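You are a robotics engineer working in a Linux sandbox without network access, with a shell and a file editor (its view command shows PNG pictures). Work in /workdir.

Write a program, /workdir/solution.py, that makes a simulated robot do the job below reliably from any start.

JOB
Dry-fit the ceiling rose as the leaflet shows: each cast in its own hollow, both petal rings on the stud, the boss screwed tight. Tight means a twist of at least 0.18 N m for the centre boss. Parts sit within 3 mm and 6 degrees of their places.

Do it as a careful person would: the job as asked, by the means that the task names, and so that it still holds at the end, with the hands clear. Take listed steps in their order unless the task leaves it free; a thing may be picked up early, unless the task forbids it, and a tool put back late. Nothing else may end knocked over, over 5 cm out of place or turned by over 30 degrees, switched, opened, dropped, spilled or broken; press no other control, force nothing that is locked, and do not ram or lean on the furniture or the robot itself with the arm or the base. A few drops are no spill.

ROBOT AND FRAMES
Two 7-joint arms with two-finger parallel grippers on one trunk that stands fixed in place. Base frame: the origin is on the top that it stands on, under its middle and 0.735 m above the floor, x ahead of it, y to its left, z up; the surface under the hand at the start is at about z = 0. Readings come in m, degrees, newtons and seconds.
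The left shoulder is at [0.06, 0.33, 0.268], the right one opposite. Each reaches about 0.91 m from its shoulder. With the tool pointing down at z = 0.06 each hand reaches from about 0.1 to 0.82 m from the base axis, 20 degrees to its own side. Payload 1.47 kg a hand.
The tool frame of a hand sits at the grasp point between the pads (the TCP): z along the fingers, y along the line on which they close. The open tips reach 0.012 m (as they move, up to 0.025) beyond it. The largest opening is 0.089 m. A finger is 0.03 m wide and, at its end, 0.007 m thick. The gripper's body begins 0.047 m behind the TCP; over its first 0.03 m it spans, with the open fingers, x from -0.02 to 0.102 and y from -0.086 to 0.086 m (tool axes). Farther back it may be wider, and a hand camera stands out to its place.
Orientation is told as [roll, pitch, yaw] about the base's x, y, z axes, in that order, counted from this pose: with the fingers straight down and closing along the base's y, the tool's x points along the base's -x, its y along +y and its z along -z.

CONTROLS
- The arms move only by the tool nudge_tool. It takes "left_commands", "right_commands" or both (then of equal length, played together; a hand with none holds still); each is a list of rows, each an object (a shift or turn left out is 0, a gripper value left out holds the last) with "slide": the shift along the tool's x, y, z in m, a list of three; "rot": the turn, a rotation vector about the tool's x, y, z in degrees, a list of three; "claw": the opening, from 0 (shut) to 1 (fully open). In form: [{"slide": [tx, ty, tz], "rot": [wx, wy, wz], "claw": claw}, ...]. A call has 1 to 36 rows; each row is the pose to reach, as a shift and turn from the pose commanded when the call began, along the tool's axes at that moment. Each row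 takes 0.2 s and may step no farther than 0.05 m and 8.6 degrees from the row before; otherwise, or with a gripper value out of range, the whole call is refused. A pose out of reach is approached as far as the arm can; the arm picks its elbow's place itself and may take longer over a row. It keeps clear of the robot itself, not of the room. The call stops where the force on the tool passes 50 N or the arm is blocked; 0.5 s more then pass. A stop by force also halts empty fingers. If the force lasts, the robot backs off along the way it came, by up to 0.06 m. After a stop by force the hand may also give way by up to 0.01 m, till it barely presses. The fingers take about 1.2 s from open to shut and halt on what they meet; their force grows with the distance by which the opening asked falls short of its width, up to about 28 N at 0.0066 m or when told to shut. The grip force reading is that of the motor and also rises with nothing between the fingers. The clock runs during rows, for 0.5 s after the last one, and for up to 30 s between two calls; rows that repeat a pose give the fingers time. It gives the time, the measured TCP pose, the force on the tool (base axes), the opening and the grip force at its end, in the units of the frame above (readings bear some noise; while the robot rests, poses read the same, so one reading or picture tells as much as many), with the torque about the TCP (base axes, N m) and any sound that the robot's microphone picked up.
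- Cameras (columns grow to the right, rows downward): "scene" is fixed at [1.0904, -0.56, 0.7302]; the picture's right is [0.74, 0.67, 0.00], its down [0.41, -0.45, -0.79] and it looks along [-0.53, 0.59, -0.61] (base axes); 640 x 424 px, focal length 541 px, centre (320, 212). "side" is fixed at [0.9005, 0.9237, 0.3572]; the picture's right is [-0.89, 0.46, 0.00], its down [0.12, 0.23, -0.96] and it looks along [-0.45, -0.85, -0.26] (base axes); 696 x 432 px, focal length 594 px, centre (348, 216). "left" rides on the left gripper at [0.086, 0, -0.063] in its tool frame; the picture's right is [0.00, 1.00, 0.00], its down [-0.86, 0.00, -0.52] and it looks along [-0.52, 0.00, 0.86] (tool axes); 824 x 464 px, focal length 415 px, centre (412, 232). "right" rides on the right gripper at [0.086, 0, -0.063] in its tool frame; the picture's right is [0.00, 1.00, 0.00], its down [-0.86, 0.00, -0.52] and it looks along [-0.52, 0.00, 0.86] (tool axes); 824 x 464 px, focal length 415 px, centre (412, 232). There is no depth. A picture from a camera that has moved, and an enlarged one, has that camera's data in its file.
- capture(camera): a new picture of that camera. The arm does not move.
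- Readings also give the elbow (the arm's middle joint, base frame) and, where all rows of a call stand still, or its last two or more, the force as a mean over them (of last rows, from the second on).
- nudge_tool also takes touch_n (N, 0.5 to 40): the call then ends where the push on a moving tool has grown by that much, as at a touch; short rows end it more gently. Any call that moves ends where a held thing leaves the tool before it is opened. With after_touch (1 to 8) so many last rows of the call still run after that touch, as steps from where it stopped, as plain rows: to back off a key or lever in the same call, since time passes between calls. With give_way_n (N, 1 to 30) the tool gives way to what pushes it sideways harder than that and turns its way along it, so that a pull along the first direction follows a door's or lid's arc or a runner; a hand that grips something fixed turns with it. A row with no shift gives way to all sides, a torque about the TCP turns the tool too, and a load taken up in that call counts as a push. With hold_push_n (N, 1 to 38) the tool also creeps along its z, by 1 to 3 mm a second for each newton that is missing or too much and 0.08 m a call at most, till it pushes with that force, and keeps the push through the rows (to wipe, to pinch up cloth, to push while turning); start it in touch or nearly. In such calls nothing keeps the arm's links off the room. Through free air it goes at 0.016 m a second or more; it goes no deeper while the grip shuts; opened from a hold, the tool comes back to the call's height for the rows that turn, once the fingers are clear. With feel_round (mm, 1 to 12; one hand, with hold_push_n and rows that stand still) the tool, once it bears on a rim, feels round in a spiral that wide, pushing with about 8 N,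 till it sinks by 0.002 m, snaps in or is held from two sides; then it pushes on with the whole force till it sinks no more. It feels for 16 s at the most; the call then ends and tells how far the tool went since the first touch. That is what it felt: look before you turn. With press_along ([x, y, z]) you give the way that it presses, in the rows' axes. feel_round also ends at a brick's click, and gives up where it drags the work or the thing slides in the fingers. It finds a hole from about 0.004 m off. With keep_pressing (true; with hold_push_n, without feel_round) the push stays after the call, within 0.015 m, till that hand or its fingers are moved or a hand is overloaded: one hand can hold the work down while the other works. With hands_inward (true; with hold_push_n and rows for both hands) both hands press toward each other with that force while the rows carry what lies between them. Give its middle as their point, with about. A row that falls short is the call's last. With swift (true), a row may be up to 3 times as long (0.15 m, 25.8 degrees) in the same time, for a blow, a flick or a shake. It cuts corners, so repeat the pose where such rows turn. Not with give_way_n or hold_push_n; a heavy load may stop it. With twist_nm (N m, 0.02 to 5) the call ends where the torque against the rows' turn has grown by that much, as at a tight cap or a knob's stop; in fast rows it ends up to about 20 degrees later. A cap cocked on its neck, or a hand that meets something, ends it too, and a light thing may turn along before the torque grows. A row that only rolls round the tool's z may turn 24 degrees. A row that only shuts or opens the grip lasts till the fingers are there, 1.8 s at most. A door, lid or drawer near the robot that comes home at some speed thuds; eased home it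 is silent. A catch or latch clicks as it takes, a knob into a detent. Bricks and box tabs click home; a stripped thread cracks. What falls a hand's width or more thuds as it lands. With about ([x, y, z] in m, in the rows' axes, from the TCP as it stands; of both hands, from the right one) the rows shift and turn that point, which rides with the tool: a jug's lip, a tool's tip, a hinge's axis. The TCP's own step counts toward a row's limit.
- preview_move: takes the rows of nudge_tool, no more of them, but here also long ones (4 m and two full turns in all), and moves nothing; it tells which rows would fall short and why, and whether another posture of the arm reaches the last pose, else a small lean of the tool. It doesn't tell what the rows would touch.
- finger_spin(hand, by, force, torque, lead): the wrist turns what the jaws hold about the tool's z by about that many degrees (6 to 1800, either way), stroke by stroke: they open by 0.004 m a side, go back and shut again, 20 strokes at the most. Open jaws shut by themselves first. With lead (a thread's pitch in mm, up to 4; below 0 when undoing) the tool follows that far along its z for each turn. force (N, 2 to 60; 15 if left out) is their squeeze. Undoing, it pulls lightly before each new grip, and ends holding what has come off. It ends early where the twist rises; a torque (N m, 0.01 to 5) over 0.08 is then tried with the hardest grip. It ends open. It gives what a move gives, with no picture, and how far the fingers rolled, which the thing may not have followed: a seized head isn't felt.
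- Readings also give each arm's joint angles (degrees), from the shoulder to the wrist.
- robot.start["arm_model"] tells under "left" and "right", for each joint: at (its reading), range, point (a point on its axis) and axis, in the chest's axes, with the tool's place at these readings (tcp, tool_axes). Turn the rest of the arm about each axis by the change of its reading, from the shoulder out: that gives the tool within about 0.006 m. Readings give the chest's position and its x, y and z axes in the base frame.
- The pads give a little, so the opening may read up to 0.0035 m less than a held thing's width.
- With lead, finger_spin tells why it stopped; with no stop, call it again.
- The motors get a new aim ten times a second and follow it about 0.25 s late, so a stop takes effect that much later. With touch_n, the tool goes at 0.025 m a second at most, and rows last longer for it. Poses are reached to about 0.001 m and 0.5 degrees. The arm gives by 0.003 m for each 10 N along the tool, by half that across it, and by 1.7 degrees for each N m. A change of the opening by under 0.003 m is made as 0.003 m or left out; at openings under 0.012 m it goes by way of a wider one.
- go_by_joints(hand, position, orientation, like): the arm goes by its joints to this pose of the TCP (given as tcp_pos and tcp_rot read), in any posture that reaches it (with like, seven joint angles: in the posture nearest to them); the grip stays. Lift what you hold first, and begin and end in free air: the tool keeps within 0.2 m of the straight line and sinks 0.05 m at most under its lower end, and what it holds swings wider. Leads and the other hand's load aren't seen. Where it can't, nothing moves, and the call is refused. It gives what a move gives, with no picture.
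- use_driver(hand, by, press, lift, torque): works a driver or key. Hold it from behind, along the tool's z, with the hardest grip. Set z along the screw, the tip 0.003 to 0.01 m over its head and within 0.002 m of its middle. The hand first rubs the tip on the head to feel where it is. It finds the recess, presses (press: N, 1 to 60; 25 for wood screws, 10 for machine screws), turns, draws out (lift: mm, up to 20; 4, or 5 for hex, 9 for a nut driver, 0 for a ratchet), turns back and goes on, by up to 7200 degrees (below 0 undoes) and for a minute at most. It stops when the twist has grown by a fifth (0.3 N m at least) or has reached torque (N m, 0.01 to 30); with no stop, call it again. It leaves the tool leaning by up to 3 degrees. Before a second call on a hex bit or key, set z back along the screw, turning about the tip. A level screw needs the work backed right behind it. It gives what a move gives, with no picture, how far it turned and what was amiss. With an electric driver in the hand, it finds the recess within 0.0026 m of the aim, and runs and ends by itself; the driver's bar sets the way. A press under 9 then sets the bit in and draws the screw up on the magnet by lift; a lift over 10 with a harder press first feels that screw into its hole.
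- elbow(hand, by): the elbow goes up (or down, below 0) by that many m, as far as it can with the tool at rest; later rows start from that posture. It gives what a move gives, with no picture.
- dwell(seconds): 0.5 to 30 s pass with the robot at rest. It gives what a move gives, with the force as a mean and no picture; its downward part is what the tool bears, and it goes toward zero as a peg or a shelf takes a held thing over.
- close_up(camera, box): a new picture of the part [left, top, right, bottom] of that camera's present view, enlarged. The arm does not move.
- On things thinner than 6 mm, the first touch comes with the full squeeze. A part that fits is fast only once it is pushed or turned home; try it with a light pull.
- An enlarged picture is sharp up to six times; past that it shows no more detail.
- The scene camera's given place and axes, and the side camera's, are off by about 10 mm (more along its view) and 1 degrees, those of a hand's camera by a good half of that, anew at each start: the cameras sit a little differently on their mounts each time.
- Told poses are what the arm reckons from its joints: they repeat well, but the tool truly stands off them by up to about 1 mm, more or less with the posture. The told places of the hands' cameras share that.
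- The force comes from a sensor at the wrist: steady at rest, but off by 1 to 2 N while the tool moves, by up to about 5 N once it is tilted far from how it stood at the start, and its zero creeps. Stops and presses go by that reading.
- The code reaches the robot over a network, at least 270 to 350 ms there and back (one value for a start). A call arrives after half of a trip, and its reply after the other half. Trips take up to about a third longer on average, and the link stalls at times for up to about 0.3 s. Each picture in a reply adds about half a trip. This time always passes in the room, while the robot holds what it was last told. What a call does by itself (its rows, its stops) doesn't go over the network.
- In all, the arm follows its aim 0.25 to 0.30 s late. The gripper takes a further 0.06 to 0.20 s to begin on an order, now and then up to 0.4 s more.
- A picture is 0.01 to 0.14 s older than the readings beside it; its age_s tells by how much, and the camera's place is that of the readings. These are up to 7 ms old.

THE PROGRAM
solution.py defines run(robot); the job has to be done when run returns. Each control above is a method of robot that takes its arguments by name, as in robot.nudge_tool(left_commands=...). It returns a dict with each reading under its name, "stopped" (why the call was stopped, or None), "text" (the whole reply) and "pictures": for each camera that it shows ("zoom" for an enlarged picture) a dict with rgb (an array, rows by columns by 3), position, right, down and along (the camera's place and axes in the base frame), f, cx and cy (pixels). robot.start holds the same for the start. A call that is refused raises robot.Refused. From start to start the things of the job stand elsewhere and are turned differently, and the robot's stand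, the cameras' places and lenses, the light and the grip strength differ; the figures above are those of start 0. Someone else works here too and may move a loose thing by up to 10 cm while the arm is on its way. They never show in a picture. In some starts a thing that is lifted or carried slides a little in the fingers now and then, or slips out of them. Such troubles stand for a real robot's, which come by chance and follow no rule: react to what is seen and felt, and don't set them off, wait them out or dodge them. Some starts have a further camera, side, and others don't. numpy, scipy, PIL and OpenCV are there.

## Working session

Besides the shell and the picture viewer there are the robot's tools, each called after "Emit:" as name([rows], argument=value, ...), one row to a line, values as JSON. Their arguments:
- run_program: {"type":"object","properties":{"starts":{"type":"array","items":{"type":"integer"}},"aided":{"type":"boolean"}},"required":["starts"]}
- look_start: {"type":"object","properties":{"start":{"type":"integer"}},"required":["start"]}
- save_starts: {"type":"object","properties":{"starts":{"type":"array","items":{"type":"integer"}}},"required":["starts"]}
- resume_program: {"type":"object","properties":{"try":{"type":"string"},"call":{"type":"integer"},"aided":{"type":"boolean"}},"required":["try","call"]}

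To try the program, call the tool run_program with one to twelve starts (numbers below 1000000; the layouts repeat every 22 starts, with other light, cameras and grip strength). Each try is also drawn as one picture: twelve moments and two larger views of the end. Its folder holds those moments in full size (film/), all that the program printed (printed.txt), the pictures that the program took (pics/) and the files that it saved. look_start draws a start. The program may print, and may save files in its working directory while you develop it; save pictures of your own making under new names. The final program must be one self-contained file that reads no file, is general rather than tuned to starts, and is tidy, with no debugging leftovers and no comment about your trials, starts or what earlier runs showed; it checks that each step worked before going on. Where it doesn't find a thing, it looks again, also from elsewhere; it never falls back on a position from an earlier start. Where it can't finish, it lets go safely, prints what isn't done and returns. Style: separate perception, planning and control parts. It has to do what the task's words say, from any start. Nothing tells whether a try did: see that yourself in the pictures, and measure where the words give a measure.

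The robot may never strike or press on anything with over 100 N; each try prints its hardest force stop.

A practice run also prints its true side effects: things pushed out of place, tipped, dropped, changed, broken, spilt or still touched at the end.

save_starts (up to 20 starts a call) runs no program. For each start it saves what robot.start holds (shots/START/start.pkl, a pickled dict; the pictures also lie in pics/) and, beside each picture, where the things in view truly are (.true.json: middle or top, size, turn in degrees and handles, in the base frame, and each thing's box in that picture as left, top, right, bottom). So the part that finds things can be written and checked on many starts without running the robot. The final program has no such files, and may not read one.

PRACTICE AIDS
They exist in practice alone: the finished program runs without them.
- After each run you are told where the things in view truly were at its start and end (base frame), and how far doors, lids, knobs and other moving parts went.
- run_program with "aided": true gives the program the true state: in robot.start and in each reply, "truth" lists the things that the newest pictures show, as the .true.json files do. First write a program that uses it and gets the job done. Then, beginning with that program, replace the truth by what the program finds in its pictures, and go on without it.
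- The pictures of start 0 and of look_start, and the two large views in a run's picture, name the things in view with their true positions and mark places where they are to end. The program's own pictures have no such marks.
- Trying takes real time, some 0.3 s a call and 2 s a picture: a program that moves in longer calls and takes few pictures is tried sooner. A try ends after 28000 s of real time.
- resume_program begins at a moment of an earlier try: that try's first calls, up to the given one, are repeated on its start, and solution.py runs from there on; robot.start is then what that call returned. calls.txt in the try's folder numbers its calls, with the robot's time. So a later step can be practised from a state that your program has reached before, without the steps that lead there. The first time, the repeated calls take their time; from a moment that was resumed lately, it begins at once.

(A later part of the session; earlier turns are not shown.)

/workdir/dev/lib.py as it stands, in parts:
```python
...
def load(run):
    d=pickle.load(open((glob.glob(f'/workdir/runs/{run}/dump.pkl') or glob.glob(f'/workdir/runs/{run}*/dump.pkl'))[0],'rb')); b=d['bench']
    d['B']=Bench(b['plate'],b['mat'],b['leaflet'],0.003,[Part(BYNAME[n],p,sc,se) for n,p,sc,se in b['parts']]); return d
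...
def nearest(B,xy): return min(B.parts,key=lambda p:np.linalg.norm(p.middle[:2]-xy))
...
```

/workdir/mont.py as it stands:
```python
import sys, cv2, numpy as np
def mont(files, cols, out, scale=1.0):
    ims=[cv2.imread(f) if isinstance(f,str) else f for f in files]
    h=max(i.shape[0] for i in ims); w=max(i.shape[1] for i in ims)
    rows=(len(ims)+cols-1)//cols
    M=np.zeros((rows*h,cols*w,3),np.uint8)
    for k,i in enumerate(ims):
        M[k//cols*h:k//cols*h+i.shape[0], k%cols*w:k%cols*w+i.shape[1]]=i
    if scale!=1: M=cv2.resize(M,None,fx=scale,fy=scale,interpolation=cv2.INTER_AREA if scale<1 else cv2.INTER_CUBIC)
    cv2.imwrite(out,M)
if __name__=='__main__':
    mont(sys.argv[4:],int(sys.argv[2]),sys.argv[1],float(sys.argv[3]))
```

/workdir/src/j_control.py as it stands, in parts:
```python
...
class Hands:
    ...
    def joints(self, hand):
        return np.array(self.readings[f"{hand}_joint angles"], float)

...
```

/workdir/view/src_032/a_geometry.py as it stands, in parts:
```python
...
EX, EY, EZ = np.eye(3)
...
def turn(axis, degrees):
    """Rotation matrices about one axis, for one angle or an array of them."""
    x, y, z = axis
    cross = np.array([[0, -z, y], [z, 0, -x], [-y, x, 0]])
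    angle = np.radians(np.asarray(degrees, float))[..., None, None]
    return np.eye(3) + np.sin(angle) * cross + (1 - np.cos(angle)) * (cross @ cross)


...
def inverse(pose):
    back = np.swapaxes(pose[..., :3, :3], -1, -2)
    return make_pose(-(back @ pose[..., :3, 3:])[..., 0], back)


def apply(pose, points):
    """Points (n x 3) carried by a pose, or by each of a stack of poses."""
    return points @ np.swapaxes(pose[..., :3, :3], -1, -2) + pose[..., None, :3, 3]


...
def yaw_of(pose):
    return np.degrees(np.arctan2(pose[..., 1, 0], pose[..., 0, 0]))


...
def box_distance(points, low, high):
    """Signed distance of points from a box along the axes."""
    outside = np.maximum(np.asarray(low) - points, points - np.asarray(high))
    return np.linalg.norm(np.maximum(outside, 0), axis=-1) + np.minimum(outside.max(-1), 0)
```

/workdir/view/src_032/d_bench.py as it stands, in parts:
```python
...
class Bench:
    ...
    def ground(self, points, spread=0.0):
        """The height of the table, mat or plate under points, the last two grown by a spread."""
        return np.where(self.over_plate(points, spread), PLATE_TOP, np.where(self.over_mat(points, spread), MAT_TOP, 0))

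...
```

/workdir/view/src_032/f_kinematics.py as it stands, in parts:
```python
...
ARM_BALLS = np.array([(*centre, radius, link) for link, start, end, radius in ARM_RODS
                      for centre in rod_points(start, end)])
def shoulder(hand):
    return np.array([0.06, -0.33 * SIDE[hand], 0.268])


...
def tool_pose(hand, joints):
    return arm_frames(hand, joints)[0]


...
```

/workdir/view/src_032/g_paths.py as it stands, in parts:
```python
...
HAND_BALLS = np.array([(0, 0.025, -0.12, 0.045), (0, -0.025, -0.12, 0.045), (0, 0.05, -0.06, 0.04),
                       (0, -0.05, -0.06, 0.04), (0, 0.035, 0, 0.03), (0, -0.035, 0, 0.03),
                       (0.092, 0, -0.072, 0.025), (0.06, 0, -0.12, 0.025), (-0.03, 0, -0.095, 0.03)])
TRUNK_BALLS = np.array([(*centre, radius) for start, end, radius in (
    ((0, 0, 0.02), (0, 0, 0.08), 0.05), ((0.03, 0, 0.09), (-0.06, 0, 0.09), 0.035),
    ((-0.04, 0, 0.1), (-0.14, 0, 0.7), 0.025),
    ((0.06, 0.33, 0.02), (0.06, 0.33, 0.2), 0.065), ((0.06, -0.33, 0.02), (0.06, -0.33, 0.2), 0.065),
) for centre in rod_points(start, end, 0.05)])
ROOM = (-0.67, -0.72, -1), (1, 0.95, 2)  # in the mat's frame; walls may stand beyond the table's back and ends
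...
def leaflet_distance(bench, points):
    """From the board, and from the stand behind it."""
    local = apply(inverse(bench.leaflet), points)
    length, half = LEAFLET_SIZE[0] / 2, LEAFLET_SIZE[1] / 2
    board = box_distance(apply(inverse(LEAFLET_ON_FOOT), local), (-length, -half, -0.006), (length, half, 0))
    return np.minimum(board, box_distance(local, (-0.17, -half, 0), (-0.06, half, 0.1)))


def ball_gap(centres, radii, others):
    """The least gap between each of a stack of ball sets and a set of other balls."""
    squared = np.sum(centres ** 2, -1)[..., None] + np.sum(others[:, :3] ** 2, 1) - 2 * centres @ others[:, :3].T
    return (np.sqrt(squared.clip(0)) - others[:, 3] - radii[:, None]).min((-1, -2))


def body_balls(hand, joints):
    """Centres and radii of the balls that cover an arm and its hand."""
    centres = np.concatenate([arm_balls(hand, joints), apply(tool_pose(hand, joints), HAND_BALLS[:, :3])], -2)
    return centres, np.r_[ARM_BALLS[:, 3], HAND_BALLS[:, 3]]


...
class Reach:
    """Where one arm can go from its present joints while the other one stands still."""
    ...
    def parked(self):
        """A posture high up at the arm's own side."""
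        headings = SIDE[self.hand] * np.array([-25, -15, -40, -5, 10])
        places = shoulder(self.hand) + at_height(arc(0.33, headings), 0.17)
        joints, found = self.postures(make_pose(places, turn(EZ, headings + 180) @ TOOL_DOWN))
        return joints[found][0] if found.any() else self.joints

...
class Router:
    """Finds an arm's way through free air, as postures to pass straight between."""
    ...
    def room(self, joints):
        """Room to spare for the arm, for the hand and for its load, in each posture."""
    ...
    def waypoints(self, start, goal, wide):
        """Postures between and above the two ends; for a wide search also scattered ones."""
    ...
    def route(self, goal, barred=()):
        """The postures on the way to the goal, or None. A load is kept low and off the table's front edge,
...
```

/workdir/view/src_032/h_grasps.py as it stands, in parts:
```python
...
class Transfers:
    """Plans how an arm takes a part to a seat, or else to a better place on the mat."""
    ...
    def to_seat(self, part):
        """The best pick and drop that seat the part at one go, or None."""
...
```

```bash
cd /workdir; sed -n 290,316p runs/036_start43/log.txt | cut -c1-260; echo; sed -n 270,292p runs/036_start54/log.txt | cut -c1-260; cat dev/lib.py; cat dev/hooks.py
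```

```text
[ 441] REVIEW flower 0 False [ 0.8 -0.1 -0.   0.  -0.   0.2] sc 0.08 n 17 misfit 0.8
[ 441] REVIEW flower 1 False [ 0.3  0.8 -0.   0.   0.   0. ] sc 0.06 n 12 misfit 0.8
[ 441] REVIEW flower 2 False [ 0.3  1.  -0.  -0.   0.   0.1] sc 0.09 n 19 misfit 1.1
[ 441] REVIEW flower 3 False [-0.2  0.7 -0.  -0.  -0.  -0.3] sc 0.15 n 27 misfit 0.7
[ 441] REVIEW broad leaf 1 True [ 0.3 -0.1  0.2  0.2  0.1  0.5] sc 0.82 n 246 misfit 0.7
[ 441] REVIEW broad leaf 2 True [-0.2 -0.4  0.1 -0.1  0.4  0.4] sc 0.80 n 225 misfit 0.8
[ 441] REVIEW broad leaf 3 True [ 0.3  0.5  0.1 -0.2  0.2  0.1] sc 0.83 n 222 misfit 0.6
[ 441] REVIEW broad leaf 0 True [ 0.7  0.1 -0.   0.  -0.1  0.5] sc 0.82 n 239 misfit 0.9
[ 441] REVIEW slim leaf 1 True [ 0.   0.5  0.3  0.1  0.1 -0.6] sc 0.85 n 169 misfit 0.8
[ 441] REVIEW slim leaf 0 True [-0.   0.3 -0.1 -0.  -0.  -0.6] sc 0.78 n 161 misfit 0.6
[ 442] REVIEW slim leaf 2 True [ 0.4 -0.6  0.6 -0.1  0.1 -0.5] sc 0.82 n 169 misfit 1.1
[ 442] REVIEW slim leaf 3 True [ 0.4  0.2  0.5 -0.1 -0.  -1.3] sc 0.83 n 171 misfit 1.2
[ 442] COCKED slim leaf 1 0.85 -0.08
[ 442] COCKED slim leaf 0 0.78 -0.08
[ 442] COCKED slim leaf 2 0.82 -0.07
[ 442] COCKED slim leaf 3 0.83 -0.08
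[ 442] CHECK 160
[ 445] PLAN flower [ 0.3367 -0.4714  0.0185] tilt 0 sc 0.75 right tilts 0 0 seat 3 open 0.046
[ 447]    #161 nudge r 5.8s [-24, -24, -1, 106, 0, 99, 0] [0.3578, -0.4695, 0.4376] op 0.046 0.2 F [-0.1, -0.1, 0.0] {'right_commands': (1, 0, np.float64(0.5186020293122886))} 
[ 470] HITCH Hitch('the left arm found no way')
[ 470] CHECK 161
[ 474] PLAN flower [ 0.3367 -0.4714  0.0185] tilt 0 sc 0.75 right tilts 0 0 seat 3 open 0.046
[ 489] HITCH Hitch('the left arm found no way')
[ 489] CHECK 161
[ 491] PLAN flower [ 0.3367 -0.4714  0.0185] tilt 0 sc 0.75 right tilts 0 0 seat 3 open 0.046
[ 504] HITCH Hitch('the left arm found no way')
[ 504] CHECK 161

[ 403] HOVER plate [-0.3 -0.2  0.2 -0.  -0.   0.2]
[ 404]    #159 nudge l 2.1s [50, 33, 0, 100, 0, 47, 95] [0.4294, -0.1222, 0.0625] op 0.0207 19.9 F [-0.1, -1.0, 0.4] {'left_commands': (3, [-0.0008, 0.0001, 0.0263], None)} 
[ 406]    #160 nudge l 2.1s [50, 33, 0, 100, 0, 47, 95] [0.4301, -0.121, 0.0599] op 0.0207 20.1 F [1.0, 1.4, -0.8] {'left_commands': (11, [0.0001, -0.0, 0.011], None), 'touch_n': 4} stopped in row 6 (left hand): the force on the tool changed by as much as was 
[ 406] DOWN short 5.8 lateral [ 0.2942 -0.0003]
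[ 411]    #161 nudge l 4.1s [50, 33, 0, 100, 0, 46, 95] [0.4302, -0.1214, 0.0597] op 0.0207 19.7 F [-1.2, 1.4, 3.9] {'left_commands': (16, 0, None), 'hold_push_n': 4, 'press_along': [0.006028758194001897, -0.002567418630987021, 0.9999785309876467]} 
[ 411] FELT short 5.6 lateral [0.0826 0.3522]
[ 415]    #162 nudge l 4.1s [50, 34, 0, 100, 0, 46, 96] [0.4298, -0.1214, 0.0555] op 0.0207 20.5 F [0.8, 0.6, 3.2] {'left_commands': (16, 0, None), 'hold_push_n': 4, 'press_along': [0.006028758194001897, -0.002567418630987021, 0.9999785309876467]} 
[ 415] FELT short 1.4 lateral [-0.1743  0.058 ]
[ 417]    #163 nudge l 1.9s [51, 34, 0, 100, 0, 46, 96] [0.4292, -0.1213, 0.0546] op 0.0288 0.2 F [-0.2, -0.2, 0.2] {'left_commands': (1, 0, np.float64(0.3269447576099211))} 
[ 417]    #164 nudge l 1.7s [51, 27, 0, 98, 0, 55, 96] [0.4295, -0.1212, 0.1244] op 0.0288 0.0 F [0.1, -0.2, 0.0] {'left_commands': (4, [0.0, 0.0, -0.07], None)} 
[ 418]    #165 view 54 left
[ 418] plate fit 0.91 208
[ 418] HOME slim leaf 2 False [-0.8 -0.5  0.  -0.   0.   0. ] sc 0.75 n 63 misfit 1.0
[ 418] CHECK 165
[ 420] PLAN slim leaf [0.6693 0.3988 0.0163] tilt 15 sc 0.66 left tilts 15 0 seat 3 open 0.037
[ 420]    #166 nudge l 2.2s [51, 27, 0, 98, 0, 55, 96] [0.4296, -0.1213, 0.1243] op 0.0368 0.1 F [0.0, -0.2, 0.1] {'left_commands': (1, 0, np.float64(0.4171364148816235))} 
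[ 441] HITCH Hitch('the left arm found no way')
[ 441] CHECK 166
[ 442] PLAN slim leaf [0.6693 0.3988 0.0163] tilt 15 sc 0.66 left tilts 15 0 seat 3 open 0.037
[ 465] HITCH Hitch('the left arm found no way')
[ 465] CHECK 166
[ 466] PLAN slim leaf [0.6693 0.3988 0.0163] tilt 15 sc 0.66 left tilts 15 0 seat 3 open 0.037
[ 479] HITCH Hitch('the left arm found no way')
import sys, glob, pickle, time, json
sys.path.insert(0,'/workdir'); sys.path.insert(0,'/workdir/dev')
for _f in sorted(glob.glob('/workdir/src/[a-z]_*.py')): exec(compile(open(_f).read(),_f,'exec'))
from mont import mont
np.set_printoptions(precision=4,suppress=True,linewidth=170)
def start(s): return pickle.load(open(f'/workdir/shots/{s}/start.pkl','rb'))
def canvas(v,g=0.7): return np.ascontiguousarray((255*(v.levels[0][...,::-1].clip(0,255)/255.)**g).astype('u1'))
def draw(im,v,shape,pose,col=None,k=1,off=(0,0),r=1):
    e=shape.edges(pose,v.eye); P=apply(pose,e.points); uv=v.project(P)[0]; ok=v.shows(P)
    for u,c,t in zip(uv[ok],e.contrast[ok],e.trust[ok]):
        cc=col or ((0,255,0) if abs(c)>.3 and t==1 else (0,255,255) if abs(c)>.3 else (255,0,255))
        cv2.circle(im,tuple(np.round(((u-off+.5)*k-.5)*16).astype(int)),int(r*16),cc,-1,cv2.LINE_AA,4)
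    return im
def crop(v,shape,pose,size=300,half=None,dr=True):
    c,d=v.project(apply(pose,shape.middle[None])); c=c[0]; h=(half or shape.radius*1.25)*v.f/d[0]
    k=size/2/h; off=c-h
    M=np.array([[k,0,(-off[0]+.5)*k-.5],[0,k,(-off[1]+.5)*k-.5]])
    im=cv2.warpAffine(canvas(v),M,(size,size),flags=cv2.INTER_CUBIC)
    return draw(im,v,shape,pose,k=k,off=off,r=0.8) if dr else im
def label(im,t,y=14): cv2.putText(im,t,(3,y),0,0.45,(0,255,255),1,cv2.LINE_AA); return im
BYNAME={s.name:s for s in SEATS}
def load(run):
    d=pickle.load(open((glob.glob(f'/workdir/runs/{run}/dump.pkl') or glob.glob(f'/workdir/runs/{run}*/dump.pkl'))[0],'rb')); b=d['bench']
    d['B']=Bench(b['plate'],b['mat'],b['leaflet'],0.003,[Part(BYNAME[n],p,sc,se) for n,p,sc,se in b['parts']]); return d
def getview(d,k):
    s=d['shots'][k]; p=dict(s['picture']); p['rgb']=cv2.imdecode(p['png'],1)
    v=View(p,d['mount'].get(s.get('cam'),np.eye(4)),s['tool'],s['opening']); v.id=k; return v
def survey_run(s): return '010_start11/' if s==11 else (f'011_start{s}/' if 1<=s<=10 else f'012_start{s}/')
def loads(s):
    d=pickle.load(open(f'/workdir/runs/{survey_run(s)}dump.pkl','rb')); b=d['bench']
    d['B']=Bench(b['plate'],b['mat'],b['leaflet'],0.003,[]); d['views']=[getview(d,k) for k in d['survey']]; return d
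def truth(s):
    out={}
    for f in sorted(glob.glob(f'/workdir/shots/{s}/pics/*.true.json')):
        for t in json.load(open(f))['things']: out[(t['name'],tuple(t['centre']))]=t
    return list(out.values())
def true_middle(p):
    return apply(p.pose,p.shape.middle[None])[0]
def compare(parts,T):
    rows=[]; used=set()
    for t in T:
        c=np.array(t['centre']); k=min(range(len(parts)),key=lambda k:np.linalg.norm(parts[k].middle-c)); p=parts[k]; e=(p.middle-c)*1000
        if np.linalg.norm(e)>15: rows.append(f"MISSING {t['name']} {c} tilt {t['tilt']}"); continue
        used.add(k); dy=0 if p.shape.is_round else (yaw_of(p.pose)-t['yaw']+180)%360-180; dt=tilt_of(p.pose)-t['tilt']
        if not t['name'].startswith(p.shape.name) or np.abs(e).max()>2.5 or abs(dy)>4 or abs(dt)>5 or p.score<.6:
            rows.append(f"{t['name']} {c} tilt {t['tilt']} -> {p.shape.name} sc {p.score:.2f} e {np.round(e,1)} dyaw {dy:.0f} dtilt {dt:.0f}")
    rows.append(' | '.join(f"{p.shape.name[:5]} {np.round(p.middle,3)} t{tilt_of(p.pose):.0f} sc {p.score:.2f}" for k,p in sorted(enumerate(parts),key=lambda x:x[1].shape.name) if k not in used))
    return rows
def loadp(s):
    d=loads(s); m,ps=pickle.load(open(f'/workdir/view/parts{s}.pkl','rb')); d['B'].mat=m; d['B'].parts=[Part(BYNAME[n],p,sc) for n,p,sc in ps]; return d
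def nearest(B,xy): return min(B.parts,key=lambda p:np.linalg.norm(p.middle[:2]-xy))
def log(*a): print('  ',*a)
def tw(a,b): return np.round(twist_between(a,b,a[:3,3])*[1e3,1e3,1e3,57.3,57.3,57.3],1)
def bench_at(run,k):
    C=pickle.load(open((glob.glob(f'/workdir/runs/{run}/checks.pkl') or glob.glob(f'/workdir/runs/{run}*/checks.pkl'))[0],'rb')); c=C[k]
    return Bench(c['plate'],c['mat'],c['leaflet'],0.003,[Part(BYNAME[n],p,sc,se) for n,p,sc,se in c['parts']])
# development only: logging of calls and pictures
import pickle, time, sys, glob
LOG=open('log.txt','w',buffering=1); T0=time.time(); SHOTS=[]
np.set_printoptions(precision=4,suppress=True,linewidth=200)
def log(*a): print('[%4.0f]'%(time.time()-T0),*a,file=LOG)
_call=Hands.call
def call(self,control,**kw):
    hand=kw.get('hand') or ('left' if 'left_commands' in kw else 'right'); t0=self.readings['time']
    try: r=_call(self,control,**kw)
    except Hitch as e: log('   REFUSED',control,hand,e,np.round(kw.get('like',0))); raise
    R=self.readings; x=''
    if 'like' in kw: x='dq %s err %s'%(np.round(self.joints(hand)-kw['like'])[:3],np.round((self.tool(hand)[:3,3]-kw['position'])*1000,1))
    else: x=str({k:(v if not k.endswith('commands') else (len(v),np.round(v[-1].get('slide',0),4).tolist(),v[-1].get('claw'))) for k,v in kw.items()})
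    log('   #%d'%self.robot_calls(),control[:5],hand[0],'%.1fs'%(R['time']-t0),np.round(self.joints(hand)).astype(int).tolist(),R[hand+'_tcp_pos'],'op',R[hand+'_opening'],R[hand+'_grip_force'],'F',R[hand+'_force'],x,r or '')
    if 'sound' in R['text'] or 'hear' in R['text']: log('      TEXT',' | '.join(l for l in R['text'].split('\n') if not l.startswith(('left_','right_','chest','time'))))
    return r
NC=[0]
def robot_calls(self): NC[0]+=1; return NC[0]
Hands.call=call; Hands.robot_calls=robot_calls
_vi=View.__init__
def vi(self,picture,mount_error=np.eye(4),tool=None,opening=FULL_OPENING):
    _vi(self,picture,mount_error,tool,opening); self.id=len(SHOTS)
    p={k:v for k,v in picture.items() if k!='rgb'}; p['png']=cv2.imencode('.jpg',picture['rgb'],[cv2.IMWRITE_JPEG_QUALITY,97,cv2.IMWRITE_JPEG_SAMPLING_FACTOR,cv2.IMWRITE_JPEG_SAMPLING_FACTOR_444])[1]
    SHOTS.append(dict(picture=p,mount=mount_error,tool=tool,opening=opening))
View.__init__=vi
_look=Hands.look
def look(self,camera):
    self.robot=Spy(self.robot); v=_look(self,camera); T=self.robot.last.get('truth'); self.robot=self.robot.robot
    SHOTS[v.id]['cam']=camera; SHOTS[v.id]['truth']=T; log('   #%d'%self.robot_calls(),'view',v.id,camera)
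    if T and v.tool is not None:
        t=min(T,key=lambda t:np.linalg.norm(np.array(t['centre'])-v.tool[:3,3])); c=apply(inverse(v.tool),np.array([t['centre']]))[0]
        if np.linalg.norm(c)<.045: log('      TRUE in tool',t['name'],np.round(c*1000,1),'yaw %.1f'%((t['yaw']-yaw_of(v.tool)+180)%360-180),'tilt',t['tilt'])
    return v
class Spy:
    def __init__(s,robot): s.robot=robot
    def __getattr__(s,n):
        def f(**kw): s.last=getattr(s.robot,n)(**kw); return s.last
        return f
Hands.look=look
def dump(job,**kw):
    b=job.bench
    pickle.dump(dict(shots=SHOTS,marks=MARKS,mount=job.hands.mount_error,joints={h:job.hands.joints(h) for h in HANDS},bench=b and dict(plate=b.plate,mat=b.mat,leaflet=b.leaflet,parts=[(p.shape.name,p.pose,p.score,p.seat) for p in b.parts]),**kw),open('dump.pkl','wb'))
MARKS=[]
def mark(view,part,plate=None): MARKS.append((len(SHOTS)-1 if view is None else view.id,part.shape.name,part.pose,plate))
def tw(a,b): return np.round(twist_between(a,b,a[:3,3])*[1e3,1e3,1e3,57.3,57.3,57.3],1)

CHECKS={}
def packp(p): return (p.shape.name,p.pose,p.score,p.seat)
def checkpoint(job):
    b=job.bench; l=job.load
    CHECKS[NC[0]]=dict(plate=b.plate,mat=b.mat,leaflet=b.leaflet,parts=[packp(p) for p in b.parts],mount=dict(job.hands.mount_error),eq=dict(job.hands.equations),off={h:v.copy() for h,v in job.hands.offsets.items()},unchecked=job.unchecked and job.unchecked.name,active=job.active,load=l and (l.hand,packp(l.part),l.width))
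    log('CHECK',NC[0]); pickle.dump(CHECKS,open('checks.pkl','wb'))
def restore(job,run,k):
    c=pickle.load(open((glob.glob(f'/workdir/runs/{run}/checks.pkl') or glob.glob(f'/workdir/runs/{run}*/checks.pkl'))[0],'rb'))[k]; N={s.name:s for s in SEATS}
    un=lambda n,p,sc,se: Part(N[n],p,sc,se)
    job.bench=Bench(c['plate'],c['mat'],c['leaflet'],0.003,[un(*p) for p in c['parts']]); job.hands.mount_error=c['mount']; job.active=c["active"]; NC[0]=k; job.surveyed=True
    if 'eq' in c: job.hands.equations=c['eq']; job.hands.offsets=c['off']; job.unchecked=N.get(c['unchecked']); job.hands.aims={h:job.hands.tool(h) for h in HANDS}
    if c['load']: job.load=Load(c['load'][0],un(*c['load'][1]),c['load'][2])

RNG=np.random.default_rng(1); ERR=0
def INJECT(goal):
    if not ERR: return goal
    e=at_height(arc(ERR*MM,RNG.uniform(0,360,1)),0)[0]; log('INJECT',e*1000); return shifted(goal,e)

JOBS=[]; _ji=Job.__init__
def ji(self,robot): _ji(self,robot); JOBS.append(self)
Job.__init__=ji; _run=run
def run(robot):
    try: _run(robot)
    finally: dump(JOBS[-1])

REVIEW_AT=set()
_ts=Job.take_step
def ts(self):
    _ts(self)
    n=len(self.bench.seated())
    if n in REVIEW_AT: REVIEW_AT.discard(n); log('EXTRA REVIEW',n); self.inspect_plate()
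Job.take_step=ts

CHAOS=0
_go=Job.go; LOADS=[]; LASTDROP=[0]
_pis=Job.put_in_seat
def pis(self,drop): _pis(self,drop); LASTDROP[0]=0
Job.put_in_seat=pis
def chaos_go(self,hand,goal):
    if CHAOS and self.load and self.load.hand==hand and not any(l is self.load for l in LOADS):
        if not LOADS: globals()['RNG']=np.random.default_rng(int(abs(self.bench.plate[0,3])*1e7))
        LOADS.append(self.load)
        if RNG.random()<CHAOS and not LASTDROP[0]:
            LASTDROP[0]=1
            path=Router(self.reach(hand),self.hands.opening(hand),self.load.part).route(goal)
            if path is not None:
                path=np.vstack([self.hands.joints(hand),path]); s=np.r_[0,np.cumsum(np.linalg.norm(np.diff(tool_pose(hand,path)[:,:3,3],axis=0),axis=1))]
                f=min(RNG.uniform(0.06,0.24),s[-1]); j=np.array([np.interp(f,s,path[:,k]) for k in range(7)])
                for q in [*path[1:][s[1:]<f],j]: self.hands.go(hand,q)
                self.hands.set_opening(hand,self.load.width+0.012)
                log('CHAOS drop',self.load.part.shape.name,self.hands.tool(hand)[:3,3],'r %.3f'%np.linalg.norm(self.hands.tool(hand)[:2,3]-self.bench.plate[:2,3]))
                self.check_load()
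    _go(self,hand,goal)
Job.go=chaos_go
```

```bash
cd /workdir; cat src/j_control.py; tail -5 runs/036_start43/calls.txt | cut -c1-300; tail -5 runs/036_start54/calls.txt | cut -c1-300
```

```text
# ======================================================================================
# Control
# ======================================================================================

class Hands:
    """The robot's controls, in terms of poses, with its latest readings."""

    def __init__(self, robot):
        self.robot, self.readings = robot, robot.start
        self.mount_error = {hand: np.eye(4) for hand in HANDS}
        self.offsets = {hand: np.zeros(3) for hand in HANDS}  # what the position readings lack
        self.equations = {hand: 0.3 * np.eye(6)[3:5] for hand in HANDS}
        self.aims = {hand: self.tool(hand) for hand in HANDS}

    def joints(self, hand):
        return np.array(self.readings[f"{hand}_joint angles"], float)

    def tool(self, hand):
        turned = Rotation.from_euler("xyz", self.readings[f"{hand}_tcp_rot"], degrees=True)
        return make_pose(self.readings[f"{hand}_tcp_pos"] + self.offsets[hand], turned.as_matrix() @ TOOL_DOWN)

    def tool_by_camera(self, hand, eye):
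        """The tool's pose by its camera's told place, which is free of the readings' noise and offset.
        Each such place tells more about the camera's lever from the tool, and about that offset."""
        rotation = self.tool(hand)[:3, :3]
        rows = np.c_[rotation, EX, EY, np.subtract(eye, self.readings[f"{hand}_tcp_pos"])]
        self.equations[hand] = rows = np.vstack([self.equations[hand], rows])
        lever, self.offsets[hand][:2] = np.split(np.linalg.lstsq(rows[:, :5], rows[:, 5], rcond=None)[0], [3])
        return make_pose(eye - rotation @ lever, rotation)

    def aim(self, hand):
        """The pose last commanded, from which rows count. The tool stands a little off it at random."""
        tool = self.tool(hand)
        return self.aims[hand] if close_poses(self.aims[hand], tool, 2.5 * MM, 1.5) else tool

    def opening(self, hand):
        return self.readings[f"{hand}_opening"]

    def call(self, control, **arguments):
        """Use a control; tell why it stopped early, if it did."""
        try:
            self.readings = getattr(self.robot, control)(**arguments)
        except self.robot.Refused as refusal:
            raise Hitch(f"{control} was refused: {refusal}") from None
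        return self.readings["stopped"]

    def look(self, camera):
        try:
            picture = self.robot.capture(camera=camera)["pictures"][camera]
        except self.robot.Refused as refusal:
            raise Hitch(f"no picture from the {camera} camera: {refusal}") from None
        if camera not in HANDS:
            return View(picture)
        tool = self.tool_by_camera(camera, picture["position"])
        return View(picture, self.mount_error[camera], tool, self.opening(camera))

    def go(self, hand, joints):
        self.aims[hand] = tool = tool_pose(hand, joints)
        orientation = Rotation.from_matrix(tool[:3, :3] @ TOOL_DOWN).as_euler("xyz", degrees=True)
        return self.call("go_by_joints", hand=hand, position=(tool[:3, 3] - self.offsets[hand]).tolist(),
                         orientation=orientation.tolist(), like=joints.tolist())

    def nudge(self, hand, rows, **options):
        return self.call("nudge_tool", **{f"{hand}_commands": rows}, **options)

    def move(self, hand, goals, step=0.02, **options):
        """Go straight from pose to pose, in rows no longer than a step."""
        start, path = self.aim(hand), np.zeros((1, 6))
        for goal in goals:
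            relative = inverse(start) @ goal
            target = np.r_[relative[:3, 3], np.degrees(rotation_vector(relative[:3, :3]))]
            count = int(np.max(np.linalg.norm((target - path[-1]).reshape(2, 3), axis=1) / (step, 6))) + 1
            path = np.vstack([path, np.linspace(path[-1], target, count + 1)[1:]])
        stop = self.nudge(hand, [{"slide": row[:3].tolist(), "rot": row[3:].tolist()} for row in path[1:]], **options)
        passed = np.linspace(path[:-1], path[1:], 40).reshape(-1, 6) if stop else path[-1:]
        poses = start @ make_pose(passed[:, :3], Rotation.from_rotvec(passed[:, 3:], degrees=True).as_matrix())
        self.aims[hand] = poses[np.linalg.norm(poses[:, :3, 3] - self.tool(hand)[:3, 3], axis=1).argmin()]
        return stop

    def shift(self, hand, shift, step=0.02, **options):
        return self.move(hand, [shifted(self.aim(hand), shift)], step, **options)

    def rub_round(self, hand, radius):
        """Press lightly on the load and lead it once round a small circle, so that it drops into an opening."""
        start = self.aim(hand)
        slides = at_height(arc(radius, np.arange(0, 361, 30)), 0) @ start[:3, :3]
        rows = [{"slide": slide.tolist()} for slide in slides] + [{}] * 3
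        stop = self.nudge(hand, rows, hold_push_n=4, press_along=(-start[2, :3]).tolist())
        self.aims[hand] = shifted(start, (self.tool(hand)[2, 3] - start[2, 3] - 1.2 * MM) * EZ)
        return stop

    def wind_back(self, hand, degrees):
        """Roll the empty hand till its wrist stands so far short of the middle of its range."""
        roll = -degrees - SIDE[hand] * self.joints(hand)[6]
        self.aims[hand] = self.aim(hand) @ flat_pose(0, 0, 0, roll)
        self.nudge(hand, [{"rot": [0, 0, float(angle)]} for angle in np.linspace(0, roll, 2 + int(abs(roll) / 24))[1:]])

    def spin(self, hand, degrees, torque):
        """Screw in what is between the fingers; tell how far, and why it stopped early if it did."""
        stop = self.call("finger_spin", hand=hand, by=degrees, torque=torque, lead=THREAD_PITCH / MM)
        return self.readings["fingers rolled"], stop

    def set_opening(self, hand, opening):
        for _ in range(3):
            if abs(self.opening(hand) - opening) > 3 * MM:
                self.nudge(hand, [{"claw": min(opening / FULL_OPENING, 1)}])

    def shut(self, hand):
        self.nudge(hand, [{"claw": 0}] * 2)

    def holds(self, hand, width):
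        return -6 * MM < self.opening(hand) - width < 3 * MM
157 319.2 s go_by_joints
158 319.5 s capture
159 322.8 s go_by_joints
160 323.1 s capture
161 328.6 s nudge_tool
163 345.2 s nudge_tool
164 346.9 s nudge_tool
165 347.2 s capture
166 349.1 s nudge_tool
167 381.9 s go_by_joints
```

```bash
cd /workdir; sed -n 262,289p runs/036_start43/log.txt | cut -c1-220; tail -8 runs/036_start54/log.txt | cut -c1-220; cat src/f_kinematics.py; cat > dev/t70.py <<'E'
exec(open('/workdir/dev/lib.py').read())
d=load('036_start43'); B=d['B']; J=d['joints']; print(J)
R=Reach(B,'left',J['left'],J['right']); goal=R.parked(); print(goal,R.turning_range)
ro=Router(R,0.089); print(ro.room(np.array([J['left'],goal])))
print(tool_pose('left',np.array([J['left'],goal]))[:,:3,3])
print('leaflet',B.leaflet[:3,3],yaw_of(B.leaflet))
j=np.linspace(J['left'],goal,20); print(np.c_[j,tool_pose('left',j)[:,:3,3],ro.room(j)])
E
python dev/t70.py
```

```text
[ 421] BETWEEN [-0.2  0.1 -0.3  0.2 -1.1 -0.2] sc 0.82 arrival [0.0001 0.0004 0.0002]
[ 422]    #146 nudge l 2.4s [8, 2, -13, 151, 1, 27, -118] [0.4222, 0.3653, 0.0417] op 0.0208 28.0 F [0.1, 0.4, 0.4] {'left_commands': (2, 0, 0)} 
[ 424]    #147 nudge l 2.3s [7, -4, -13, 150, -2, 34, -116] [0.4222, 0.3653, 0.0766] op 0.0208 27.8 F [0.0, 0.3, -0.1] {'left_commands': (2, [0.0, 0.0, -0.035], None), 'touch_n': 15} 
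[ 426]    #148 go_by l 3.3s [43, 47, 0, 71, 0, 62, -3] [0.5504, -0.1202, 0.0889] op 0.0208 28.0 F [0.0, 0.3, 0.0] dq [ 0. -0. -0.] err [1.1 0.  0.6] 
[ 427]    #149 view 49 left
[ 427]       TRUE in tool slim leaf cast [-12.4   0.5  22. ] yaw 0.2 tilt 0
[ 427] HOVER held [ 0.5  0.1 -0.   0.1 -0.1 -1. ] 0.64
[ 427] plate fit 0.91 207
[ 427] HOVER plate [ 0.2  0.3  0.3  0.1 -0.  -0.1]
[ 428]    #150 nudge l 2.0s [43, 49, 0, 72, 0, 58, -3] [0.5494, -0.1194, 0.0613] op 0.0208 28.0 F [0.1, 0.3, 0.3] {'left_commands': (3, [-0.001, -0.0001, 0.0266], None)} 
[ 431]    #151 nudge l 3.4s [43, 50, 0, 72, 0, 58, -3] [0.55, -0.1197, 0.0535] op 0.0208 27.9 F [0.1, 0.3, 1.0] {'left_commands': (11, [-0.0, -0.0, 0.011], None), 'touch_n': 4} stopped in row 11 (left hand): the force on
[ 431] DOWN short -0.2 lateral [ 0.4683 -0.2597]
[ 432]    #152 nudge l 1.2s [43, 50, 0, 72, 0, 58, -3] [0.55, -0.1197, 0.0534] op 0.0295 0.1 F [0.1, 0.1, 0.2] {'left_commands': (1, 0, np.float64(0.3269447576099211))} 
[ 433]    #153 nudge l 1.8s [42, 45, 0, 69, 0, 66, -3] [0.5497, -0.1196, 0.124] op 0.0295 0.1 F [-0.1, 0.1, 0.1] {'left_commands': (4, [0.0, 0.0, -0.07], None)} 
[ 434]    #154 view 50 left
[ 434] plate fit 0.89 237
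[ 434] HOME slim leaf 3 False [ 0.7 -0.2  0.1 -0.   0.1 -0.6] sc 0.73 n 57 misfit 0.9
[ 434] CHECK 154
[ 435]    #155 go_by l 2.3s [46, 40, 2, 56, -1, 84, -33] [0.5062, -0.1481, 0.2539] op 0.0295 0.0 F [0.0, 0.2, -0.1] dq [-1. -0.  2.] err [ 1.3 -0.3 -0.3] 
[ 435]    #156 view 51 left
[ 437]    #157 go_by l 3.3s [35, 32, 0, 68, 0, 79, 55] [0.5746, -0.029, 0.254] op 0.0295 0.1 F [0.2, 0.3, 0.4] dq [-0.  0.  0.] err [ 1.3  0.3 -0.2] 
[ 437]    #158 view 52 left
[ 439]    #159 go_by l 3.6s [42, 4, -4, 108, 0, 68, 159] [0.4452, 0.0171, 0.2543] op 0.0295 0.1 F [0.3, 0.4, 0.1] dq [ 3. -0. -4.] err [ 0.5 -0.4  0.1] 
[ 439]    #160 view 53 left
[ 439] plate fit 0.81 338
[ 440] plate fit 0.81 338
[ 441] plate fit 0.81 347
[ 441] plate fit 0.80 342
[ 635] HITCH Hitch('the left arm found no way')
[ 635] CHECK 166
[ 635] PLAN slim leaf [0.6693 0.3988 0.0163] tilt 15 sc 0.66 left tilts 15 0 seat 3 open 0.037
[ 647] HITCH Hitch('the left arm found no way')
[ 647] CHECK 166
[ 648] PLAN slim leaf [0.6693 0.3988 0.0163] tilt 15 sc 0.66 left tilts 15 0 seat 3 open 0.037
[ 659] HITCH Hitch('the left arm found no way')
[ 670]    #167 go_by l 32.8s [20, -30, -29, 105, -14, 101, 16] [0.3589, 0.4686, 0.4383] op 0.0368 0.1 F [0.2, -0.3, 0.1] dq [-2.  1.  1.] err [-1.5  0.2  0.3] 


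# ======================================================================================
# Planning: the arms' geometry
# ======================================================================================

SIDE = {"left": -1, "right": 1}
LINK_OFFSETS = np.array([[0, 0, 0], [0, 0, 0], [0, 0, 0.293], [0.0525, 0, 0], [-0.0775, 0, 0.3426],
                         [0, 0, 0], [-0.076, 0, 0.0969], [0, 0, 0.1498]])
JOINT_LOW = np.array([-170, -36, -170, 31, -170, -90, -168])  # leaning far back, the elbow might meet a wall
JOINT_HIGH = np.array([170, 112, 170, 176, 170, 172, 168])
TOOL_DOWN = np.diag([-1.0, 1, -1])

# Rods (link, one end, the other end, radius) that cover the right arm; the left mirrors it.
ARM_RODS = [
    (0, (0, -0.004, 0), (0, 0.03, 0), 0.058),
    (1, (0.018, 0.08, -0.015), (0.012, 0.08, 0.118), 0.045),
    (1, (-0.018, 0.08, -0.015), (-0.012, 0.08, 0.118), 0.045),
    (1, (0.014, 0.035, 0.11), (-0.014, 0.035, 0.11), 0.047),
    (1, (0, 0, 0.11), (0, 0, 0.19), 0.047),
    (2, (0, 0.01, -0.07), (0.015, 0.025, -0.02), 0.048),
    (2, (0.0525, 0.022, 0), (0.0525, -0.02, 0), 0.050),
    (3, (0, -0.066, 0), (-0.0775, -0.066, 0.09), 0.048),
    (3, (-0.0775, 0, 0.09), (-0.0775, 0, 0.20), 0.048),
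    (4, (0, -0.03, -0.11), (0, -0.06, -0.07), 0.042),
    (4, (0, -0.06, -0.04), (0, -0.06, 0), 0.046),
    (5, (0, 0, 0), (-0.076, 0, 0), 0.050),
    (5, (-0.076, 0, 0.04), (-0.076, 0, 0.10), 0.048),
]


def rod_points(start, end, spacing=0.04):
    return np.linspace(start, end, 2 + int(np.linalg.norm(np.subtract(end, start)) / spacing))


ARM_BALLS = np.array([(*centre, radius, link) for link, start, end, radius in ARM_RODS
                      for centre in rod_points(start, end)])


def shoulder(hand):
    return np.array([0.06, -0.33 * SIDE[hand], 0.268])


def arm_frames(hand, joints):
    """The tool's pose, and the origin, axes and joint axis of each link, for stacks of joints."""
    origin = np.broadcast_to(shoulder(hand), joints.shape[:-1] + (3,))
    rotation = np.broadcast_to(np.eye(3), joints.shape[:-1] + (3, 3))
    origins, rotations, axes = [], [], []
    for k in range(7):
        axis = EY if k % 2 else EZ * SIDE[hand]
        origin = origin + rotation @ LINK_OFFSETS[k]
        rotation = rotation @ turn(axis, joints[..., k])
        origins.append(origin)
        rotations.append(rotation)
        axes.append(rotation @ axis)
    tool = make_pose(origin + rotation @ LINK_OFFSETS[7], rotation @ np.diag([-1.0, -1, 1]))
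    return tool, np.stack(origins, -2), np.stack(rotations, -3), np.stack(axes, -2)


def tool_pose(hand, joints):
    return arm_frames(hand, joints)[0]


def arm_balls(hand, joints):
    """Centres of the balls that cover the arm."""
    _, origins, rotations, _ = arm_frames(hand, joints)
    link, centres = ARM_BALLS[:, 4].astype(int), ARM_BALLS[:, :3] * (1, SIDE[hand], 1)
    return origins[..., link, :] + (rotations[..., link, :, :] @ centres[..., None])[..., 0]


def solve_joints(hand, poses, swivel=0, near=None):
    """Joints for a stack of tool poses, elbow up, and which of them are within the limits.
    The third joint is held at the swivel, or where the joints to start from have it."""
    side = SIDE[hand]
    to_wrist = poses[:, :3, 3] - 0.2467 * poses[:, :3, 2] - shoulder(hand)
    if near is None:
        heading = np.degrees(np.arctan2(to_wrist[:, 1], to_wrist[:, 0]))
        facing = np.degrees(np.arctan2(poses[:, 1, 0] + poses[:, 0, 1], poses[:, 0, 0] - poses[:, 1, 1]))
        joints = np.tile([0.0, 20, swivel, 90, 0, 70, 0], (len(poses), 1))
        joints[:, 0], joints[:, 6] = side * heading - swivel, side * (heading - facing)
    else:
        joints = np.array(np.broadcast_to(near, (len(poses), 7)))
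    busy = np.flatnonzero(np.linalg.norm(to_wrist, axis=1) < 0.73)
    solved = np.zeros(len(poses), bool)
    for _ in range(40):
        if not len(busy):
            break
        tool, origins, _, axes = arm_frames(hand, joints[busy])
        error = np.c_[poses[busy, :3, 3] - tool[:, :3, 3],
                      0.3 * rotation_vector(poses[busy, :3, :3] @ np.swapaxes(tool[:, :3, :3], 1, 2))]
        slope = np.concatenate([np.cross(axes, tool[:, None, :3, 3] - origins), 0.3 * axes], -1)
        slope[:, 2] = 0
        step = (slope @ np.linalg.solve(np.swapaxes(slope, 1, 2) @ slope + 1e-4 * np.eye(6), error[..., None]))[..., 0]
        joints[busy] += np.degrees(step) * np.minimum(1, 0.5 / (np.abs(step).max(1, keepdims=True) + 1e-9))
        joints[busy, 3] = joints[busy, 3].clip(27, 180)
        solved[busy] = np.abs(error).max(1) < 1e-4
        busy = busy[~solved[busy]]
    if near is None:
        joints[:, ::2] = (joints[:, ::2] + 180) % 360 - 180
    return joints, solved & np.all((joints > JOINT_LOW) & (joints < JOINT_HIGH), 1)
{'left': array([ 42.3,   4.3,  -3.5, 107.4,   0.5,  68.4, 158.5]), 'right': array([-23.8, -24.5,  -0.8, 105.8,  -0.5,  98.7,   0.4])}
[-25.     -24.3646   0.     105.7161   0.      98.6485  -0.    ] (np.float64(-168.0), np.float64(168.0))
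[[0.0421 0.005 ]
 [0.0006 0.005 ]]
[[0.4461 0.0173 0.2548]
 [0.3591 0.4695 0.438 ]]
leaflet [0.2633 0.0012 0.    ] -1.6937622694952321
[[ 42.3      4.3     -3.5    107.4      0.5     68.4    158.5      0.4461   0.0173   0.2548   0.0421   0.005 ]
 [ 38.7579   2.7913  -3.3158 107.3114   0.4737  69.992  150.1579   0.4587   0.0441   0.2663   0.0341   0.005 ]
 [ 35.2158   1.2827  -3.1316 107.2227   0.4474  71.5841 141.8158   0.4693   0.0714   0.2777   0.0257   0.005 ]
 [ 31.6737  -0.226   -2.9474 107.1341   0.4211  73.1761 133.4737   0.4778   0.0992   0.2889   0.0183   0.005 ]
 [ 28.1316  -1.7347  -2.7632 107.0455   0.3947  74.7681 125.1316   0.4842   0.1272   0.2999   0.0167   0.005 ]
 [ 24.5895  -3.2433  -2.5789 106.9569   0.3684  76.3601 116.7895   0.4885   0.1553   0.3108   0.0146   0.005 ]
 [ 21.0474  -4.752   -2.3947 106.8682   0.3421  77.9522 108.4474   0.4907   0.1833   0.3214   0.0121   0.005 ]
 [ 17.5053  -6.2607  -2.2105 106.7796   0.3158  79.5442 100.1053   0.4908   0.211    0.3318   0.0093   0.005 ]
 [ 13.9632  -7.7693  -2.0263 106.691    0.2895  81.1362  91.7632   0.489    0.2383   0.342    0.0065   0.005 ]
 [ 10.4211  -9.278   -1.8421 106.6024   0.2632  82.7283  83.4211   0.4851   0.265    0.352    0.0037   0.005 ]
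 [  6.8789 -10.7866  -1.6579 106.5137   0.2368  84.3203  75.0789   0.4794   0.291    0.3618   0.0012   0.005 ]
 [  3.3368 -12.2953  -1.4737 106.4251   0.2105  85.9123  66.7368   0.4718   0.316    0.3713  -0.001    0.005 ]
 [ -0.2053 -13.804   -1.2895 106.3365   0.1842  87.5043  58.3947   0.4625   0.3401   0.3806  -0.0026   0.005 ]
 [ -3.7474 -15.3126  -1.1053 106.2479   0.1579  89.0964  50.0526   0.4516   0.3629   0.3896  -0.0036   0.005 ]
 [ -7.2895 -16.8213  -0.9211 106.1592   0.1316  90.6884  41.7105   0.4391   0.3845   0.3984  -0.0038   0.005 ]
 [-10.8316 -18.33    -0.7368 106.0706   0.1053  92.2804  33.3684   0.4253   0.4046   0.4069  -0.0038   0.005 ]
 [-14.3737 -19.8386  -0.5526 105.982    0.0789  93.8724  25.0263   0.4103   0.4233   0.4151  -0.0037   0.005 ]
 [-17.9158 -21.3473  -0.3684 105.8933   0.0526  95.4645  16.6842   0.3941   0.4404   0.423   -0.0026   0.005 ]
 [-21.4579 -22.856   -0.1842 105.8047   0.0263  97.0565   8.3421   0.377    0.4558   0.4306  -0.0006   0.005 ]
 [-25.     -24.3646   0.     105.7161   0.      98.6485  -0.       0.3591   0.4695   0.438    0.0006   0.005 ]]
```

```bash
cd /workdir; cat > dev/t70.py <<'E'
exec(open('/workdir/dev/lib.py').read())
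def terms(self, joints):
        centres, radii = body_balls(self.hand, joints)
        link = np.r_[ARM_BALLS[:, 4], [6] * len(HAND_BALLS)]
        arm, upper, outer, wrist = (link > 0) & (link < 6), link == 1, link >= 3, link >= 5
        sway = 2 + 14 * np.exp(-np.abs(joints[:, 1]) / 7)
        swayed = [(centres[:, upper] - shoulder(self.hand)) @ turn(EZ, way * sway) + shoulder(self.hand) for way in (-1, 1)]
        leaflet = leaflet_distance(self.bench, np.hstack([centres[:, arm], *swayed]))
        itself = np.linalg.norm(centres[:, wrist, None] - centres[:, None, link <= 1], axis=-1)
        return np.array([
            (leaflet - np.r_[radii[arm], radii[upper], radii[upper]]).min(1) - self.margin,
            (centres[:, arm, 2] - radii[arm] - self.bench.ground(centres[:, arm], 0.05)).min(1) - 0.042,
            (-box_distance(apply(inverse(self.bench.mat), centres), *ROOM) - radii).min(1),
            ball_gap(centres[:, outer], radii[outer], TRUNK_BALLS) - 0.01,
            ball_gap(centres, radii, self.other) - 0.04,
            (itself - radii[wrist, None] - radii[link <= 1]).min((1, 2)) - 0.02]).T
d=load('036_start43'); B=d['B']; J=d['joints']; print(J)
R=Reach(B,'left',J['left'],J['right']); goal=R.parked(); print(goal,R.turning_range)
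print('mat',B.mat[:3,3],yaw_of(B.mat))
j=np.linspace(J['left'],goal,10); print(np.c_[j[:,:4],terms(R,j)])
ro=Router(R,0.0295)
t=time.time(); print(ro.route(goal),time.time()-t, len(ro.waypoints(J['left'],goal,False)), len(ro.waypoints(J['left'],goal,True)))
d=load('036_start54'); B=d['B']; J=d['joints']; print(J)
print('leaflet',B.leaflet[:3,3],yaw_of(B.leaflet),'mat',B.mat[:3,3],yaw_of(B.mat))
q=np.array([51, 27, 0, 98, 0, 55, 96.])
R=Reach(B,'left',q,J['right']); print(R.turning_range,terms(R,q[None]))
p=nearest(B,(.67,.4)); T=Transfers(B,[R,Reach(B,'right',J['right'],R.parked())],[]); pick,drop=T.to_seat(p); goal=pick.joints; print(goal)
j=np.linspace(q,goal,14); ro=Router(R,0.0368); print(np.c_[j[:,:4],tool_pose('left',j)[:,:3,3],terms(R,j),ro.room(j)[:,1]])
t=time.time(); print(ro.route(goal),time.time()-t)
E
python dev/t70.py
```

```text
{'left': array([ 42.3,   4.3,  -3.5, 107.4,   0.5,  68.4, 158.5]), 'right': array([-23.8, -24.5,  -0.8, 105.8,  -0.5,  98.7,   0.4])}
[-25.     -24.3646   0.     105.7161   0.      98.6485  -0.    ] (np.float64(-168.0), np.float64(168.0))
mat [ 0.5013 -0.0601  0.009 ] -0.03621545010651493
[[ 42.3      4.3     -3.5    107.4      0.0421   0.1647   0.1156   0.2469   0.267    0.2924]
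 [ 34.8222   1.115   -3.1111 107.2129   0.0248   0.1657   0.1228   0.2475   0.3305   0.2927]
 [ 27.3444  -2.0699  -2.7222 107.0258   0.0163   0.1654   0.1313   0.248    0.3571   0.293 ]
 [ 19.8667  -5.2549  -2.3333 106.8387   0.0112   0.1644   0.1349   0.2483   0.3558   0.2933]
 [ 12.3889  -8.4398  -1.9444 106.6516   0.0052   0.1635   0.1379   0.2485   0.3546   0.2841]
 [  4.9111 -11.6248  -1.5556 106.4645  -0.0001   0.1627   0.1351   0.2485   0.3537   0.278 ]
 [ -2.5667 -14.8098  -1.1667 106.2774  -0.0033   0.1619   0.1242   0.2483   0.3512   0.2765]
 [-10.0444 -17.9947  -0.7778 106.0903  -0.0038   0.1612   0.1145   0.248    0.3457   0.2732]
 [-17.5222 -21.1797  -0.3889 105.9032  -0.0028   0.1605   0.1058   0.2475   0.3402   0.2687]
 [-25.     -24.3646   0.     105.7161   0.0006   0.1599   0.0864   0.2469   0.335    0.2621]]
None 8.066107749938965 20 122
{'left': array([ 19.7, -29.7, -29. , 105. , -14. , 101.3,  16.2]), 'right': array([-23.7, -24.3,  -1.1, 105.8,  -0.3,  98.4,   0.1])}
leaflet [0.2774 0.0173 0.    ] 5.120325028095457 mat [ 0.4975 -0.0601  0.009 ] 0.06088675934672804
(np.float64(-168.0), np.float64(168.0)) [[0.0502 0.1562 0.1113 0.2373 0.202  0.3067]]
[-59.9144  65.8069  75.      85.2663 -50.2513  72.3317 -73.2196]
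[[ 51.      27.       0.      98.       0.4256  -0.1214   0.1255   0.0502   0.1562   0.1113   0.2373   0.202    0.3067   0.005 ]
 [ 42.4681  29.9851   5.7692  97.0205   0.4501  -0.0914   0.1017   0.0364   0.1322   0.1168   0.2349   0.2344   0.308    0.005 ]
 [ 33.9363  32.9703  11.5385  96.041    0.4725  -0.0605   0.081    0.0234   0.111    0.1238   0.2323   0.2717   0.3094  -0.0177]
 [ 25.4044  35.9554  17.3077  95.0614   0.4931  -0.0292   0.0638   0.0121   0.093    0.1324   0.2295   0.3121   0.3108  -0.0297]
 [ 16.8725  38.9406  23.0769  94.0819   0.5126   0.0024   0.0502   0.004    0.0788   0.1422   0.2266   0.3391   0.3121  -0.0293]
 [  8.3406  41.9257  28.8462  93.1024   0.5316   0.0344   0.0406  -0.0013   0.0685   0.153    0.2236   0.3503   0.3106  -0.0382]
 [ -0.1912  44.9109  34.6154  92.1229   0.5508   0.0673   0.0351  -0.0045   0.0626   0.1647   0.2206   0.3585   0.3072  -0.0423]
 [ -8.7231  47.896   40.3846  91.1434   0.5703   0.102    0.0337  -0.0043   0.0609   0.1743   0.2175   0.36     0.3043  -0.0412]
 [-17.255   50.8812  46.1538  90.1638   0.5904   0.1396   0.0364  -0.0005   0.0806   0.1737   0.2144   0.3594   0.302   -0.0279]
 [-25.7869  53.8663  51.9231  89.1843   0.6106   0.1813   0.0433  -0.0008   0.0876   0.1731   0.2114   0.361    0.3004  -0.0207]
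 [-34.3187  56.8515  57.6923  88.2048   0.6299   0.2283   0.0542  -0.0025   0.0985   0.1726   0.2084   0.3648   0.2994  -0.0098]
 [-42.8506  59.8366  63.4615  87.2253   0.6471   0.2817   0.0689  -0.0013   0.113    0.1721   0.2055   0.3707   0.2992   0.0046]
 [-51.3825  62.8218  69.2308  86.2458   0.6602   0.3423   0.0872   0.0034   0.1309   0.1717   0.2027   0.3785   0.2998   0.005 ]
 [-59.9144  65.8069  75.      85.2663   0.6668   0.4104   0.1085   0.0118   0.1584   0.1714   0.2      0.3879   0.3011   0.005 ]]
None 8.794983625411987
```

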